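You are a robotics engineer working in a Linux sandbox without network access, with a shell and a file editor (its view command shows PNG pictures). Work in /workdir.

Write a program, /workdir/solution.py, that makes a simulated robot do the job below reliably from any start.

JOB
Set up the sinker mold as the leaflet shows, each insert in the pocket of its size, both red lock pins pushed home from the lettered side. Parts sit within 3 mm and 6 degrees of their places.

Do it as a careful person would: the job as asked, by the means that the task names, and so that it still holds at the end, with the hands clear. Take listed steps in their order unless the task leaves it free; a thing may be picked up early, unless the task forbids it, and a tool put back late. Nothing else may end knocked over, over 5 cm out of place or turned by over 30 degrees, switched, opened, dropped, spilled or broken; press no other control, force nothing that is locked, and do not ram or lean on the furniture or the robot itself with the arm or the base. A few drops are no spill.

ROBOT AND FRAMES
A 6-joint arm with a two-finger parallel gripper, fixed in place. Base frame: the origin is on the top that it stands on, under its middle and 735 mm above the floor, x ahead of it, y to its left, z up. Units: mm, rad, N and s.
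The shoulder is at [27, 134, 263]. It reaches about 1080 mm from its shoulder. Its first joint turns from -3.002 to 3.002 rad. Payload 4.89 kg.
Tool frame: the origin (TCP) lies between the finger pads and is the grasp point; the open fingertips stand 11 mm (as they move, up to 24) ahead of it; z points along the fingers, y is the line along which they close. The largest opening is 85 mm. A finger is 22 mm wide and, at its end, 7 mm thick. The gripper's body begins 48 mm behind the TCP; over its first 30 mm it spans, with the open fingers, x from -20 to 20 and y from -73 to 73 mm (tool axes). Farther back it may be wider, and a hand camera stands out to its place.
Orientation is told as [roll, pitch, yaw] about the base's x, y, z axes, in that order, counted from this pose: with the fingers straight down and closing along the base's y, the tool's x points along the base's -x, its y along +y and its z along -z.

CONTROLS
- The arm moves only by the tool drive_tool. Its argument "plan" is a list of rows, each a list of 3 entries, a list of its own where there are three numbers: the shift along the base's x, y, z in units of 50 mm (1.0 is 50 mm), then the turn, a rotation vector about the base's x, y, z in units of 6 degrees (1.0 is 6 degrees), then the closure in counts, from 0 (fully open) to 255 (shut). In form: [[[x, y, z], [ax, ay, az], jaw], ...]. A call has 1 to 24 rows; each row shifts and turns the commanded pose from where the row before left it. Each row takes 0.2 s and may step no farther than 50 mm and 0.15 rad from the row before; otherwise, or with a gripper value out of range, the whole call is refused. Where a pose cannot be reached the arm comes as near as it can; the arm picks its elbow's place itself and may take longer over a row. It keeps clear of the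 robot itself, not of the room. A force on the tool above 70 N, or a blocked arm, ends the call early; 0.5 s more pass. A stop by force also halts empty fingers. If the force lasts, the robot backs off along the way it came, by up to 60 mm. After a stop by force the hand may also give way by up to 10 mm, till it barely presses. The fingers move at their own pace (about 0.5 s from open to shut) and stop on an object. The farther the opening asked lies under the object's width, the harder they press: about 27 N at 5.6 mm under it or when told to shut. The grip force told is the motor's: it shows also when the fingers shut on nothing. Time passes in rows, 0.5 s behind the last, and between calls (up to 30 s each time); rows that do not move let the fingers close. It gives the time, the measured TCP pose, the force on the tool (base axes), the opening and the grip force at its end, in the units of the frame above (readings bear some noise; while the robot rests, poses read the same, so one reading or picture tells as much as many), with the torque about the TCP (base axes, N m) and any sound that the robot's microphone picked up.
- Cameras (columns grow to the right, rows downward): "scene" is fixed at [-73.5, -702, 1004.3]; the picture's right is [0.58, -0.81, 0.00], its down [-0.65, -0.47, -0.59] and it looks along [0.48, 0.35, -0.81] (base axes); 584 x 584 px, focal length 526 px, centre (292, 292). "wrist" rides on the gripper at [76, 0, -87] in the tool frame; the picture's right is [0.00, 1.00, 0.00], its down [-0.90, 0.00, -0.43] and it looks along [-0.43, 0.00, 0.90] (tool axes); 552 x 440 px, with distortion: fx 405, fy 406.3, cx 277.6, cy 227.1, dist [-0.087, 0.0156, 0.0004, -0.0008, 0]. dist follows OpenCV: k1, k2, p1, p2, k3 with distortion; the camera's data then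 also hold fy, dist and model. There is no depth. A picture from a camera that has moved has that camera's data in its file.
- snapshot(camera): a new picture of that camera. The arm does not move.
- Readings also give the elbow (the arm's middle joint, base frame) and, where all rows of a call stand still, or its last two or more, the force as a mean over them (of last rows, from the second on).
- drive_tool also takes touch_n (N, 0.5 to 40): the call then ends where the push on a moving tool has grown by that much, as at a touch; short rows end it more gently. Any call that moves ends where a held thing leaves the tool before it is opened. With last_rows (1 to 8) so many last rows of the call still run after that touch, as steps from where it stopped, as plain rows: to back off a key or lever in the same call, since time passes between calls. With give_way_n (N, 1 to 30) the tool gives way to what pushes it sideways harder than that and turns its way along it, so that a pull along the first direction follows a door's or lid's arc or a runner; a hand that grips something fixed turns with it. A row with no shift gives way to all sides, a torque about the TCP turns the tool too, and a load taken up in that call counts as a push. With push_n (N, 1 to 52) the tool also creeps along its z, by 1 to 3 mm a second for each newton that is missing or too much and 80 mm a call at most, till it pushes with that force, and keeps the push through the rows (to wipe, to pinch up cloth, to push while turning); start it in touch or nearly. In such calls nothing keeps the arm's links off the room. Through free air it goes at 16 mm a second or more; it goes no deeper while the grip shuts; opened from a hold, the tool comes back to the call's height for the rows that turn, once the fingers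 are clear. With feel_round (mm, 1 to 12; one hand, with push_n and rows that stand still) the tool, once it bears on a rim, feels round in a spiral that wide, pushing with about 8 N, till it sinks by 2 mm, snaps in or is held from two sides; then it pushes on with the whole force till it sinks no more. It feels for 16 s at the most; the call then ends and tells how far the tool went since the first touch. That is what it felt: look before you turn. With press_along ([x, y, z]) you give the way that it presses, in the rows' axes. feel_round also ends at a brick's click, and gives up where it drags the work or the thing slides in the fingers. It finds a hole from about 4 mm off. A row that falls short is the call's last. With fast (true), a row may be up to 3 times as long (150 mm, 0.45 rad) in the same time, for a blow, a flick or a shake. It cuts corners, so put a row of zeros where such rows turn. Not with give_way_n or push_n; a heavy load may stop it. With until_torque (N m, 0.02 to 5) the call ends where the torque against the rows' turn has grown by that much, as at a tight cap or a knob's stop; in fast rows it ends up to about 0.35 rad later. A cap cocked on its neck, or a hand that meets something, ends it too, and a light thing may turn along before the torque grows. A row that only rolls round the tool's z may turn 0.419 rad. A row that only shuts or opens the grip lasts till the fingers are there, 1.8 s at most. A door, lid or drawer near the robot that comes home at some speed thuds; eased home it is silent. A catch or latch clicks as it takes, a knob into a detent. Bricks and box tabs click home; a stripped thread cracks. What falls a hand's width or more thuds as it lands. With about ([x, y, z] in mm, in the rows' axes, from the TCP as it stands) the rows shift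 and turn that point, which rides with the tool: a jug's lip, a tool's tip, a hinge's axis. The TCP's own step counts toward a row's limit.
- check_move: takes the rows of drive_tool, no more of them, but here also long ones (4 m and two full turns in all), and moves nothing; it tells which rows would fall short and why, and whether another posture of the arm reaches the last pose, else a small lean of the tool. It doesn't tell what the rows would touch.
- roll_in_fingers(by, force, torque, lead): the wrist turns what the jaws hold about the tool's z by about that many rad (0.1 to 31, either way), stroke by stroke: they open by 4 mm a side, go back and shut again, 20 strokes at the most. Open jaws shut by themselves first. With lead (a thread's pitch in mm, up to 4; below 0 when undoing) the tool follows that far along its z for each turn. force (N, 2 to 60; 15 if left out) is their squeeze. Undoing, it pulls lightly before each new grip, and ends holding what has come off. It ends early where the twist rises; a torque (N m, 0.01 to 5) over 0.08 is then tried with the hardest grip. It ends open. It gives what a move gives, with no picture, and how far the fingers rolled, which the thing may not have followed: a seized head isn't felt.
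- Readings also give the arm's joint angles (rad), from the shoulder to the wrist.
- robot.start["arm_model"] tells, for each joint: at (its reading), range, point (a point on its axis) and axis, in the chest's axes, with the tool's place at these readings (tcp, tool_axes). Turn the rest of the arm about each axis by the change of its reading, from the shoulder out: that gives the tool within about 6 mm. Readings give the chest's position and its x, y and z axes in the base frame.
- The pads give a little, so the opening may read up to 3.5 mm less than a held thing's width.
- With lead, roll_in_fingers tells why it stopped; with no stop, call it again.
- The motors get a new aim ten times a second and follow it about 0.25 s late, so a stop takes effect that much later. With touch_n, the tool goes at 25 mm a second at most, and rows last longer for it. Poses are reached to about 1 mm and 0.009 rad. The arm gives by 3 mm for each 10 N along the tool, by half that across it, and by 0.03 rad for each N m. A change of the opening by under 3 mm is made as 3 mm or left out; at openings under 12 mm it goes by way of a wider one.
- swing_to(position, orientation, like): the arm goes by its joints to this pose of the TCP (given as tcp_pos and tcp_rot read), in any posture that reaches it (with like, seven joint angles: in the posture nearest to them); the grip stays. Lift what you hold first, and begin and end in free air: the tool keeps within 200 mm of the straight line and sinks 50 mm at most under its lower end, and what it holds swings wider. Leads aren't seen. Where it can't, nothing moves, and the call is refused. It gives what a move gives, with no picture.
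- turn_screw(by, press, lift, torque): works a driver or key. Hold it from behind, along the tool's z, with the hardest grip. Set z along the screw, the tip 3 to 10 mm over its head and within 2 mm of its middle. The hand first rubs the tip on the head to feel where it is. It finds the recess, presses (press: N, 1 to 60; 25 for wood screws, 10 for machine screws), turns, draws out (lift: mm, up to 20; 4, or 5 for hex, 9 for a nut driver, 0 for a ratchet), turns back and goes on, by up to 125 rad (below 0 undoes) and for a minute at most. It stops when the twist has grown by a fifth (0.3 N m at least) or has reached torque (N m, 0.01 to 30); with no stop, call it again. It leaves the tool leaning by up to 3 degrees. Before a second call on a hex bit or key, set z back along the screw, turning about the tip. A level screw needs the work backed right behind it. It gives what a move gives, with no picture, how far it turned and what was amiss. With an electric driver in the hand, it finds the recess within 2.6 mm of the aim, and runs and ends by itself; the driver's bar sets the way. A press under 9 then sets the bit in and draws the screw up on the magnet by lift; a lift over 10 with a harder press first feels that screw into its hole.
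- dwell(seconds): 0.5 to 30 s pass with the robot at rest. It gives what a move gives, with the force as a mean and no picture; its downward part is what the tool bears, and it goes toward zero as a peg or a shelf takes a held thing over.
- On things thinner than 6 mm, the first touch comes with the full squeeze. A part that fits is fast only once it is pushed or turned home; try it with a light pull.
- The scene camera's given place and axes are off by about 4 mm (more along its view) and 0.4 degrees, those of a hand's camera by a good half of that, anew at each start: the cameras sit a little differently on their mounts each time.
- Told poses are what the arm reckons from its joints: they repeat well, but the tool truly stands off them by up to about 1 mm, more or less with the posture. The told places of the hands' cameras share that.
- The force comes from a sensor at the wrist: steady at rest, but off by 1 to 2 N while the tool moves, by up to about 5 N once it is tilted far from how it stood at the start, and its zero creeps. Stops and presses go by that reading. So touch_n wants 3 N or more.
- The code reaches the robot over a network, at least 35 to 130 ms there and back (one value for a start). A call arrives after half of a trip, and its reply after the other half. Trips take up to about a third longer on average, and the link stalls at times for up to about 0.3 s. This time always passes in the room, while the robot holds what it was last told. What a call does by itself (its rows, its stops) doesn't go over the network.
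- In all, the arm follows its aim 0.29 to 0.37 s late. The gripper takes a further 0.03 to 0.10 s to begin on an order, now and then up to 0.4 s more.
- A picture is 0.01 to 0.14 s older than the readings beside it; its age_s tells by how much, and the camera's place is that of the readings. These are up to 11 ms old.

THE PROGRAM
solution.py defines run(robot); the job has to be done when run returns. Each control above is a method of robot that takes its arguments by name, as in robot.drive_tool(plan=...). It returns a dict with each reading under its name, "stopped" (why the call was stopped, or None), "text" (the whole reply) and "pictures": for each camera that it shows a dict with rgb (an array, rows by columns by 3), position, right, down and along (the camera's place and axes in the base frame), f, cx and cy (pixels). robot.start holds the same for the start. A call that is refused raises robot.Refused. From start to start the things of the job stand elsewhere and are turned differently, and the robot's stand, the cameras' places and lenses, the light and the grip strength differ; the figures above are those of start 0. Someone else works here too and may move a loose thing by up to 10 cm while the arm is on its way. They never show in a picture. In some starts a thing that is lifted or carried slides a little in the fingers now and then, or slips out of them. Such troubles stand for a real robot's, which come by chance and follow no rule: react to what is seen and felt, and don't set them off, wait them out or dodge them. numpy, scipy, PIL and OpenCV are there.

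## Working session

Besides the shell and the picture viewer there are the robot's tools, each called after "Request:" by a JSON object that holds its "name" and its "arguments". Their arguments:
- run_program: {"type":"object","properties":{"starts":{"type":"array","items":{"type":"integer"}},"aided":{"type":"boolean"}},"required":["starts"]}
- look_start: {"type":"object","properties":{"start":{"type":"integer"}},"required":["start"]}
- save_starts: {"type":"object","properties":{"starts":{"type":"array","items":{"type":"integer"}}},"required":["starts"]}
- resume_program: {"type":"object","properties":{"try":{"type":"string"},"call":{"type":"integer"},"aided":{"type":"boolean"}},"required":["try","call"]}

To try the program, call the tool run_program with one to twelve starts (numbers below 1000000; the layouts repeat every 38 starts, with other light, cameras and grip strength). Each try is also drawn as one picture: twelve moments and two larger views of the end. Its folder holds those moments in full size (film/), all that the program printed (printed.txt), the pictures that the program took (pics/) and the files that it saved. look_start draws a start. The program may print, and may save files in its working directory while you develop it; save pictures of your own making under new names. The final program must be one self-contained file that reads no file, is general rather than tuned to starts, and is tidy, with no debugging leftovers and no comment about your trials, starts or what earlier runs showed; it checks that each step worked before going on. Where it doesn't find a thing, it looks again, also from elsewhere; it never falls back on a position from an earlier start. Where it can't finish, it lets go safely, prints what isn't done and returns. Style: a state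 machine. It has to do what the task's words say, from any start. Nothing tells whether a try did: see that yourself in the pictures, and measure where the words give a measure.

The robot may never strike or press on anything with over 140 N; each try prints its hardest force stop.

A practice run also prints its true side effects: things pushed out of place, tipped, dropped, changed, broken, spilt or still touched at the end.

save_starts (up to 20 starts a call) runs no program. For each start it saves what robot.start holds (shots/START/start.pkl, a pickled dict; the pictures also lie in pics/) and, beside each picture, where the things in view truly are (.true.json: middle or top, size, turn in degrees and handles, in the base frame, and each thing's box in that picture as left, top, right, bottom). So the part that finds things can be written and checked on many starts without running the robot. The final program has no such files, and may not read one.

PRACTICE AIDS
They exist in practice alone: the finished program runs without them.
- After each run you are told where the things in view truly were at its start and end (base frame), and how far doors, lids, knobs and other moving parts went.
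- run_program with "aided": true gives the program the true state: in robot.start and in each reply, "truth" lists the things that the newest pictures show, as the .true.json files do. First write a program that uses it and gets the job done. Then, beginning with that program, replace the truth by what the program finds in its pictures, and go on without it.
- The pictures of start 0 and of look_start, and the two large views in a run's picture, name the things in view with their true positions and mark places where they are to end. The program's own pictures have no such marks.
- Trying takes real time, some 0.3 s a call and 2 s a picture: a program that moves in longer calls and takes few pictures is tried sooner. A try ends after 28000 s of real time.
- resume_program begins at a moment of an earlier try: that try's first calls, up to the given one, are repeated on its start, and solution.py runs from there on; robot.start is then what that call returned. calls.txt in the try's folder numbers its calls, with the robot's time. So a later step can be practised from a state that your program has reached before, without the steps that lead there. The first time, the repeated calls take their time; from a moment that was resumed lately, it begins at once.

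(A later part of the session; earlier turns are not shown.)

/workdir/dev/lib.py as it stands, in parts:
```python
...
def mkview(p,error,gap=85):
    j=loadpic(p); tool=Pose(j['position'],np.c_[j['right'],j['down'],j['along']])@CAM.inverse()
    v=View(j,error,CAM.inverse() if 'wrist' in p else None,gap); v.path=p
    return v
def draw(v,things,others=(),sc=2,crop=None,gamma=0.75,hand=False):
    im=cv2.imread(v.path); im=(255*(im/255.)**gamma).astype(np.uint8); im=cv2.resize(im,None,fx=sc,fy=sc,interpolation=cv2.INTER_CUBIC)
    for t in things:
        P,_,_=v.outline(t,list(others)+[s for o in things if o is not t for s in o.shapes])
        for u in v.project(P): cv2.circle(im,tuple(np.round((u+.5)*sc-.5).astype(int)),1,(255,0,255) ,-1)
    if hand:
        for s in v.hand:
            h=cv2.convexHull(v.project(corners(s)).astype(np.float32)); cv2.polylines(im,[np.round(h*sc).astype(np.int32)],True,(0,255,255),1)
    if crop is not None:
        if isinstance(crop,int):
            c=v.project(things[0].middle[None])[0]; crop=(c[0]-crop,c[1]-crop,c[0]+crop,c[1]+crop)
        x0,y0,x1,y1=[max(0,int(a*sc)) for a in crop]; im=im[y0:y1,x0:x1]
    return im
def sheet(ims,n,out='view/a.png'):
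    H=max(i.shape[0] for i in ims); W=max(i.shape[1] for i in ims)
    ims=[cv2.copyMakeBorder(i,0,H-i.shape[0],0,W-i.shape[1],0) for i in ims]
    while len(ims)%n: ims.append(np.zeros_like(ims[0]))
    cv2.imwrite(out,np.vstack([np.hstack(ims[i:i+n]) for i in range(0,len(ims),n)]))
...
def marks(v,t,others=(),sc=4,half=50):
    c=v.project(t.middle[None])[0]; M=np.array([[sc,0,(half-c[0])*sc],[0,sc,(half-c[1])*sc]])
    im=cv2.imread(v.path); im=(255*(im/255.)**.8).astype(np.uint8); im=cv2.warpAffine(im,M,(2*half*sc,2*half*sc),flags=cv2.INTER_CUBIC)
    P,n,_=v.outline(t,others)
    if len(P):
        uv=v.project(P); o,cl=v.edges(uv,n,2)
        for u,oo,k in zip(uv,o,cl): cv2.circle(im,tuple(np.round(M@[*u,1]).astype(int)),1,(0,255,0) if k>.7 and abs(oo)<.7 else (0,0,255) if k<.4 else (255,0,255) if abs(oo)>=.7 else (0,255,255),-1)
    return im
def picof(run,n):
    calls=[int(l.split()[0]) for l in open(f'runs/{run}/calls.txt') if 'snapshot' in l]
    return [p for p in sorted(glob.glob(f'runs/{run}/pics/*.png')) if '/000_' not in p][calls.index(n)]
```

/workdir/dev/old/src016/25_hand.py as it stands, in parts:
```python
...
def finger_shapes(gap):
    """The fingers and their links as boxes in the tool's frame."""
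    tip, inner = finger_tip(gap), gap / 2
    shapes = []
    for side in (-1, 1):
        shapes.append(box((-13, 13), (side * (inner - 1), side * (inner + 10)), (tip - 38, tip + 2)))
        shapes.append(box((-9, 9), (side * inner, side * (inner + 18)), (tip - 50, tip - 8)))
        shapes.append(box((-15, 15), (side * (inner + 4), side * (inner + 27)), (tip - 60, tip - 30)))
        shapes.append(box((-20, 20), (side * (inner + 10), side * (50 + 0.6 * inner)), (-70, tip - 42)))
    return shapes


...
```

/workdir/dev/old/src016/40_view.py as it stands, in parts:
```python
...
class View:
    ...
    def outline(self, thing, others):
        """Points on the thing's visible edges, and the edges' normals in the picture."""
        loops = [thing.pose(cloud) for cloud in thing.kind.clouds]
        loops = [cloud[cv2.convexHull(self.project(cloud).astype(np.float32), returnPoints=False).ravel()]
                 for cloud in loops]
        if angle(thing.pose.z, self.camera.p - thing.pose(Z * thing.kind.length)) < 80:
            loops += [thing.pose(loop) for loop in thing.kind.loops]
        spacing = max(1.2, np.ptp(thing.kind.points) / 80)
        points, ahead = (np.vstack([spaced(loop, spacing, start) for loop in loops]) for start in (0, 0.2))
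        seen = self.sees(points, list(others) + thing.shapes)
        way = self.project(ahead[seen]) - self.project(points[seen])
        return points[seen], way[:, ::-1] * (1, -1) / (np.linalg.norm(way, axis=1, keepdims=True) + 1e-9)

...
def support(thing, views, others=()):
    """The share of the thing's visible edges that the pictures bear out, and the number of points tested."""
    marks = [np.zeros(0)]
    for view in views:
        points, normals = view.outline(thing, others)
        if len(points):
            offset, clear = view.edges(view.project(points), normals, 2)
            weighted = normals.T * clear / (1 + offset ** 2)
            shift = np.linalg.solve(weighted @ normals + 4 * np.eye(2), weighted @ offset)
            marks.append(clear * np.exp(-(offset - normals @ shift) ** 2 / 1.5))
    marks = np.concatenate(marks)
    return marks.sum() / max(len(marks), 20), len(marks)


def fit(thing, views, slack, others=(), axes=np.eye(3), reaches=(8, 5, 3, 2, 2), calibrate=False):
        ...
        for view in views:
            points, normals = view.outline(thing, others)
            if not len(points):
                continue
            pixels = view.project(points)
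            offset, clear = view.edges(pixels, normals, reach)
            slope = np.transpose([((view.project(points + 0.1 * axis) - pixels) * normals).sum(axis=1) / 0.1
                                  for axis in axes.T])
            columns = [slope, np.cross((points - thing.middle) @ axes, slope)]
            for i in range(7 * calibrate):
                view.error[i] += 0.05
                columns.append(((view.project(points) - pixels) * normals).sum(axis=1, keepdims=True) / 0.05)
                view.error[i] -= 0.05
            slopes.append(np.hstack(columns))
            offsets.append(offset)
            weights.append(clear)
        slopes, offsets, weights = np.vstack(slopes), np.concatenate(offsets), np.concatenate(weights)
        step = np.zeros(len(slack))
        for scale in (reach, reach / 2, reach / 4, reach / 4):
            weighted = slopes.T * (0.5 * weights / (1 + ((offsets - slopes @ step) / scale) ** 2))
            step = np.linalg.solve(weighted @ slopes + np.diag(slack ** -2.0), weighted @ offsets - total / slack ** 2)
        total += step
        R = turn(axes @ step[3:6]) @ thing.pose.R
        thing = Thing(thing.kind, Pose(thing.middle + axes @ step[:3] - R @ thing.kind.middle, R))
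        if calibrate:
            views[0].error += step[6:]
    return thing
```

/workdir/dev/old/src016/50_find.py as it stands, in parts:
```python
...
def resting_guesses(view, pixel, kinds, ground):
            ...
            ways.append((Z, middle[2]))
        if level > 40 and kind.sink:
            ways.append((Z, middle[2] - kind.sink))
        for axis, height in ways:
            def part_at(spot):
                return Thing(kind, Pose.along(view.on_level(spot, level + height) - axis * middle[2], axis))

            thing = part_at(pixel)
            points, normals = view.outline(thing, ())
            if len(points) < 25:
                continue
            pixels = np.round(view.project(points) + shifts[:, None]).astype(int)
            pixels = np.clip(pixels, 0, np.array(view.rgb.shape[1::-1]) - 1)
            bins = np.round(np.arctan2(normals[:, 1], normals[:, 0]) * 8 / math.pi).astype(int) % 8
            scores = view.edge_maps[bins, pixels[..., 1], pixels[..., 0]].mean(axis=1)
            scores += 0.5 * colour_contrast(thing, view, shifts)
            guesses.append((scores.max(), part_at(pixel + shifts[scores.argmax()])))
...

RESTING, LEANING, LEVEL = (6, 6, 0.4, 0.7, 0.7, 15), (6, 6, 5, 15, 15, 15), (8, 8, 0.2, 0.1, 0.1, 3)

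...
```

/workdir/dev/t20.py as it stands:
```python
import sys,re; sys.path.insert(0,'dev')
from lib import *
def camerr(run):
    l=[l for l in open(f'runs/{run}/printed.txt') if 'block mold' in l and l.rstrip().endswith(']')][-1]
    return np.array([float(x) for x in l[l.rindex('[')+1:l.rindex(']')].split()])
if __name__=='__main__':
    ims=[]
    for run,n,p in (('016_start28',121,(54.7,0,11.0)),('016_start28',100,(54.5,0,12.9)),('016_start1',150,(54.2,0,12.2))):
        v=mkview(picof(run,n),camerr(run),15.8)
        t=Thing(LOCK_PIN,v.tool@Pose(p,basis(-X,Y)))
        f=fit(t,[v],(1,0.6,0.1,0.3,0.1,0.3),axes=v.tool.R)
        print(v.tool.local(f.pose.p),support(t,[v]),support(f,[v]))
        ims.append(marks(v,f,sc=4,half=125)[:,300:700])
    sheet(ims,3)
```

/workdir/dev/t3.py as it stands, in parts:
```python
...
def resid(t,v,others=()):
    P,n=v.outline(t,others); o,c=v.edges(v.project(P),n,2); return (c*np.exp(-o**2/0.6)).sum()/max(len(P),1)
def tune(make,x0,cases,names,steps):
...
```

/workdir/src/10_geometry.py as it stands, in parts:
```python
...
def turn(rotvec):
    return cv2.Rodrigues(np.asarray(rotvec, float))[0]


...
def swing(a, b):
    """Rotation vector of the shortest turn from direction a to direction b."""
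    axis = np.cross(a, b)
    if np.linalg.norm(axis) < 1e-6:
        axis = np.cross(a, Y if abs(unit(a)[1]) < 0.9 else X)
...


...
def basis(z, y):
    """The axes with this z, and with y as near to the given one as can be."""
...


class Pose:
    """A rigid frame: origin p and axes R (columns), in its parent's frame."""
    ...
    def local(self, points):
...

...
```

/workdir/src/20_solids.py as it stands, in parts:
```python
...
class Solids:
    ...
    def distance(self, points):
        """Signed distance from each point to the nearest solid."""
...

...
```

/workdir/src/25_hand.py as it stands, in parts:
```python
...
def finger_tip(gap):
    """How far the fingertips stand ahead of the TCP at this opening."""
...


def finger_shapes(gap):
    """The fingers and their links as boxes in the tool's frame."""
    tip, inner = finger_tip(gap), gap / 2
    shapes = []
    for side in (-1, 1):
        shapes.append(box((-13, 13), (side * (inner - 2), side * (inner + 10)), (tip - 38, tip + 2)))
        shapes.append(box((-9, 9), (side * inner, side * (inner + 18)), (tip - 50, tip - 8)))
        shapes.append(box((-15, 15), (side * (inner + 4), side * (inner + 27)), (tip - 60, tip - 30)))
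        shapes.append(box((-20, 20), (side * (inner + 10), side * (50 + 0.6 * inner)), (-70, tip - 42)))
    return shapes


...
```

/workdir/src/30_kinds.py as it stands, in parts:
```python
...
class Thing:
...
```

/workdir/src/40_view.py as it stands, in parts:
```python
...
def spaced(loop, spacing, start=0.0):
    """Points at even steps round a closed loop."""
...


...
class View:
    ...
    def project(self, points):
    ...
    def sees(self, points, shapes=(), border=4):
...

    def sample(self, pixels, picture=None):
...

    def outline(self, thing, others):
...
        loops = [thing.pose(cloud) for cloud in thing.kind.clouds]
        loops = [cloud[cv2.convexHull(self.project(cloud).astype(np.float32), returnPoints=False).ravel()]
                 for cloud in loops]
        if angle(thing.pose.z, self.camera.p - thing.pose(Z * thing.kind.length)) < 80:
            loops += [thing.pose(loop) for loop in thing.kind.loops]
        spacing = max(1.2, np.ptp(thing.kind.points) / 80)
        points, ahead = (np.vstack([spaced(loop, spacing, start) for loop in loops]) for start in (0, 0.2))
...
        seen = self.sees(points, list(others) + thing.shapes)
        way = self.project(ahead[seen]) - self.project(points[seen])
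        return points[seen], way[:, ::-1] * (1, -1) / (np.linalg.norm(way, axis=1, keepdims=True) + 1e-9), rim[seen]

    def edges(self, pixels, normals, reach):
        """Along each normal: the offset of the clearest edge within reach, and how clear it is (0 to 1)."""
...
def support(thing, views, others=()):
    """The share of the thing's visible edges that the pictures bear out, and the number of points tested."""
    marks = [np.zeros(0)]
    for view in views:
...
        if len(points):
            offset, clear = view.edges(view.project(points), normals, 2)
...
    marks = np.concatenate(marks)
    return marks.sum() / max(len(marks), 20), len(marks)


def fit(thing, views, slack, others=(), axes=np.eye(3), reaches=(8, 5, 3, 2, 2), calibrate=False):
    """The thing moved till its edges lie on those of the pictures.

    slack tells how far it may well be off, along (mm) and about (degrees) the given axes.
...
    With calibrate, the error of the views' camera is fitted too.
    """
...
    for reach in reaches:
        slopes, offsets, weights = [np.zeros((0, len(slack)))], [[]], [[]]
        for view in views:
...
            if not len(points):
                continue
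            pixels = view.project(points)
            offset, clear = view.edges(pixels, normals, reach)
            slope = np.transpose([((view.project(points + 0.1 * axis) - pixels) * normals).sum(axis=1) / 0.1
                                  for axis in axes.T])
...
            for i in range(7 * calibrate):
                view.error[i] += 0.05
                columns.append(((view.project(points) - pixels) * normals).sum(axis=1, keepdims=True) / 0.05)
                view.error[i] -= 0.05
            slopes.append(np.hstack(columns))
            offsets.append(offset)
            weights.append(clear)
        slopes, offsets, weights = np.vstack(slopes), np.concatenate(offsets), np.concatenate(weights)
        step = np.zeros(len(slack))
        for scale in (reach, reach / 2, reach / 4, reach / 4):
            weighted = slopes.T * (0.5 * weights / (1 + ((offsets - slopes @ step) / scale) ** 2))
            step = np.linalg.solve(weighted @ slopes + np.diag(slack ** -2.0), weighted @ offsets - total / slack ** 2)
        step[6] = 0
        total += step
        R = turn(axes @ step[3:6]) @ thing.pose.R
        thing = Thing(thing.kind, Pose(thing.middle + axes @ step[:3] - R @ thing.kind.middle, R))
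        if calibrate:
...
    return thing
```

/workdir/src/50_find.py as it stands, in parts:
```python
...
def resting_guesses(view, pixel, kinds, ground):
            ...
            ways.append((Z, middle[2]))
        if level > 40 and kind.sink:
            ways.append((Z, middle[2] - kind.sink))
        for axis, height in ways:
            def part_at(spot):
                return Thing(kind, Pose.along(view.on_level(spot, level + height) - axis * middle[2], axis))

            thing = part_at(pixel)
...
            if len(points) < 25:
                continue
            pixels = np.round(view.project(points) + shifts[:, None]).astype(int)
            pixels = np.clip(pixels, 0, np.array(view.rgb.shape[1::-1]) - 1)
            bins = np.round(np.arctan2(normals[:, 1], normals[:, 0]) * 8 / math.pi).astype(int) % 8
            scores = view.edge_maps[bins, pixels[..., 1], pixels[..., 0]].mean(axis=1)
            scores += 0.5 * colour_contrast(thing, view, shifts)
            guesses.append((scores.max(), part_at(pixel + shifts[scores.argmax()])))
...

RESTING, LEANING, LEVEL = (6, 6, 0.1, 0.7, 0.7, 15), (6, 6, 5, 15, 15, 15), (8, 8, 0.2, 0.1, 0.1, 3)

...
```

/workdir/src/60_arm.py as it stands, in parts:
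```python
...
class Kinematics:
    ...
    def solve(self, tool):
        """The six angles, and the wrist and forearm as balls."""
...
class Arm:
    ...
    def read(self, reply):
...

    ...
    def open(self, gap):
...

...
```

```bash
cd /workdir && mkdir -p dev/old && cp -r src dev/old/src016 && python - <<'EOF'
import re
def sub(f,a,b,n=1):
    s=open(f).read(); assert s.count(a)>=1,(f,a); assert n==0 or s.count(a)==n,(f,a,s.count(a)); open(f,'w').write(s.replace(a,b))
f='src/40_view.py'
sub(f,'''        """Points on the thing's visible edges, and the edges' normals in the picture."""''',
 '''        """Points on the thing's visible edges, the edges' normals in the picture, and which are silhouette."""''')
sub(f,'''        seen = self.sees(points, list(others) + thing.shapes)
''','''        rim = np.arange(len(points)) < sum(len(spaced(loop, spacing)) for loop in loops[:len(thing.kind.clouds)])
        seen = self.sees(points, list(others) + thing.shapes)
''')
sub(f,'''(np.linalg.norm(way, axis=1, keepdims=True) + 1e-9)
''','''(np.linalg.norm(way, axis=1, keepdims=True) + 1e-9), rim[seen]
''')
sub(f,'''        points, normals = view.outline(thing, others)
        if len(points):
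            offset, clear = view.edges(view.project(points), normals, 2)
            weighted = normals.T * clear / (1 + offset ** 2)
            shift = np.linalg.solve(weighted @ normals + 4 * np.eye(2), weighted @ offset)
            marks.append(clear * np.exp(-(offset - normals @ shift) ** 2 / 1.5))
''','''        points, normals, rim = view.outline(thing, others)
        if len(points):
            offset, clear = view.edges(view.project(points), normals, 2)
            slopes = np.c_[normals, rim]
            weighted = slopes.T * clear / (1 + offset ** 2)
            shift = np.linalg.solve(weighted @ slopes + 4 * np.eye(3), weighted @ offset).clip((-2, -2, -0.6), (2, 2, 0.6))
            marks.append(clear * np.exp(-(offset - slopes @ shift) ** 2 / 1.5))
''')
sub(f,'''    With calibrate, the error of the views' camera is fitted too.
    """
    slack = np.r_[slack[:3], np.radians(slack[3:]), [2, 2, 4, 0.5, 0.5, 0.5, 0.1] if calibrate else []]
    total = np.r_[np.zeros(6), views[0].error if calibrate else []]
''','''    Light makes a silhouette look a little thin or thick, so that much is not taken for distance.
    With calibrate, the error of the views' camera is fitted too.
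    """
    slack = np.r_[slack[:3], np.radians(slack[3:]), 0.5, [2, 2, 4, 0.5, 0.5, 0.5, 0.1] if calibrate else []]
    total = np.r_[np.zeros(7), views[0].error if calibrate else []]
''')
sub(f,'''            points, normals = view.outline(thing, others)
            if not''','''            points, normals, rim = view.outline(thing, others)
            if not''')
sub(f,'columns = [slope, np.cross((points - thing.middle) @ axes, slope)]','columns = [slope, np.cross((points - thing.middle) @ axes, slope), rim[:, None]]')
sub(f,'''        total += step
''','''        step[6] = 0
        total += step
''')
sub(f,'views[0].error += step[6:]','views[0].error += step[7:]')
sub('src/50_find.py','points, normals = view.outline(thing, ())','points, normals, _ = view.outline(thing, ())')
sub('src/50_find.py','(6, 6, 0.4, 0.7, 0.7, 15), (6, 6, 5','(6, 6, 0.1, 0.7, 0.7, 15), (6, 6, 5')
sub('src/25_hand.py','(side * (inner - 1), side','(side * (inner - 2), side')
sub('dev/lib.py','P,_=v.outline','P,_,_=v.outline'); sub('dev/lib.py','P,n=v.outline','P,n,_=v.outline')
EOF
cat > dev/t23.py <<'EOF'
import sys; sys.path.insert(0,'dev')
from t20 import *
# lock pin hypotheses in the hand
P45=None
for run,n,p in (('016_start28',121,(54.7,0,11.0)),('016_start28',100,(54.5,0,12.9)),('016_start1',150,(54.2,0,12.2)),('016_start33',124,(54.2,0,11.3)),('016_start19',156,(54.2,0,11.5))):
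    v=mkview(picof(run,n),camerr(run),15.8)
    held=v.tool@Pose(p,basis(-X,Y)); pads=v.tool(Z*(finger_tip(16)-8)); out=[]
    for slide,pivot in itertools.product((0,3,6,10),(0,8,-8,18,-18)):
        R=turn(v.tool.y*math.radians(pivot))
        g=Thing(LOCK_PIN,Pose(pads+R@(held.p-pads)-Z*slide,R@held.R))
        t=fit(g,[v],(1,0.4,1,0.3,3,0.3),axes=v.tool.R)
        out.append((round(support(t,[v])[0],2),slide,pivot,(v.tool.local(t.pose.p)-p).round(1),round(math.degrees(v.tool.y@swing(held.z,t.pose.z)),1)))
    print(run,n,out[0],'| best',*sorted(out[1:],key=lambda o:-o[0])[:2])
EOF
python dev/t23.py
```

```text
016_start28 121 (np.float64(0.55), 0, 0, array([ 0.5, -0.4,  0.4]), -0.5) | best (np.float64(0.6), 0, -18, array([-2.6, -0.5, 16.5]), -18.4) (np.float64(0.6), 3, -8, array([-1.4, -0.5, 10.8]), -10.9)
016_start28 100 (np.float64(0.77), 0, 0, array([-0.2,  0.3,  0.3]), -0.3) | best (np.float64(0.79), 3, 0, array([-0.9,  0.2,  4. ]), -3.6) (np.float64(0.77), 0, -8, array([-1.2,  0.2,  7.2]), -7.1)
016_start1 150 (np.float64(0.54), 0, 0, array([-0.1, -0.3,  0.7]), -1.3) | best (np.float64(0.59), 3, 18, array([ -2.1,   0.1, -11.7]), 14.2) (np.float64(0.57), 0, 18, array([ -2. ,  -0. , -15.4]), 17.2)
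016_start33 124 (np.float64(0.62), 0, 0, array([ 0.1, -0.2,  0.5]), -0.7) | best (np.float64(0.67), 3, -8, array([-1.8, -0.2, 10.6]), -10.5) (np.float64(0.66), 0, -8, array([-1. , -0.2,  7.3]), -7.4)
016_start19 156 (np.float64(0.62), 0, 0, array([ 0.6, -0.3,  0.7]), -0.7) | best (np.float64(0.67), 3, -8, array([-1.5, -0.2, 10.7]), -10.3) (np.float64(0.66), 0, -8, array([-0.5, -0.2,  7.5]), -7.6)
```

```bash
cd /workdir && cat > dev/t24.py <<'EOF'
import sys; sys.path.insert(0,'dev')
from t20 import *
ims=[]
for run,n,p in (('016_start28',121,(54.7,0,11.0)),('016_start1',150,(54.2,0,12.2)),('016_start33',124,(54.2,0,11.3))):
    v=mkview(picof(run,n),camerr(run),15.8)
    t=fit(Thing(LOCK_PIN,v.tool@Pose(p,basis(-X,Y))),[v],(1,0.4,1,0.3,3,0.3),axes=v.tool.R)
    ims.append(marks(v,t,sc=4,half=125)[:,300:700])
    c=v.project(t.pose(Z*15)[None])[0]
    print(v.sample(np.c_[c[0]+np.arange(-15,16),np.full(31,c[1])][None])[0].round().astype(int).T)
sheet(ims,3)
EOF
python dev/t24.py
```

```text
[[ 94  94  94  95  97 101 111 124 135 142 142 138 132 123 110  96  83  73  70  73  84 106 135 152 145 123 102  90  88  94  98]
 [ 98  98  98  99  99 101 107 116 125 133 135 133 130 123 112  99  85  75  72  74  85 107 136 153 145 121  98  86  86  94 100]
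 [ 68  68  69  70  72  76  86  99 112 122 127 129 128 122 113 100  86  77  73  76  87 110 141 157 147 118  89  71  65  68  72]]
[[122 122 122 123 123 124 124 130 140 150 156 157 154 147 136 123 110  99  93  93 104 126 155 175 172 149 126 114 114 121 125]
 [124 124 124 125 124 121 119 123 132 142 149 149 147 141 131 119 105  95  89  91 102 124 152 171 166 142 118 105 107 117 124]
 [ 89  89  89  90  90  92  95 104 118 132 141 143 142 138 129 117 105  95  91  93 104 126 154 172 164 136 107  88  84  89  92]]
[[112 112 113 113 114 113 114 119 127 133 135 136 136 133 126 115 105  96  89  88  96 119 149 168 163 138 114 102 104 109 110]
 [121 121 122 121 119 115 113 117 125 132 136 137 138 136 129 119 108  99  92  91 100 123 153 171 164 138 113 102 107 114 118]
 [ 83  83  84  84  84  84  86  94 106 116 123 128 131 131 125 116 105  97  90  89  97 120 151 168 158 128  98  80  78  80  81]]
```

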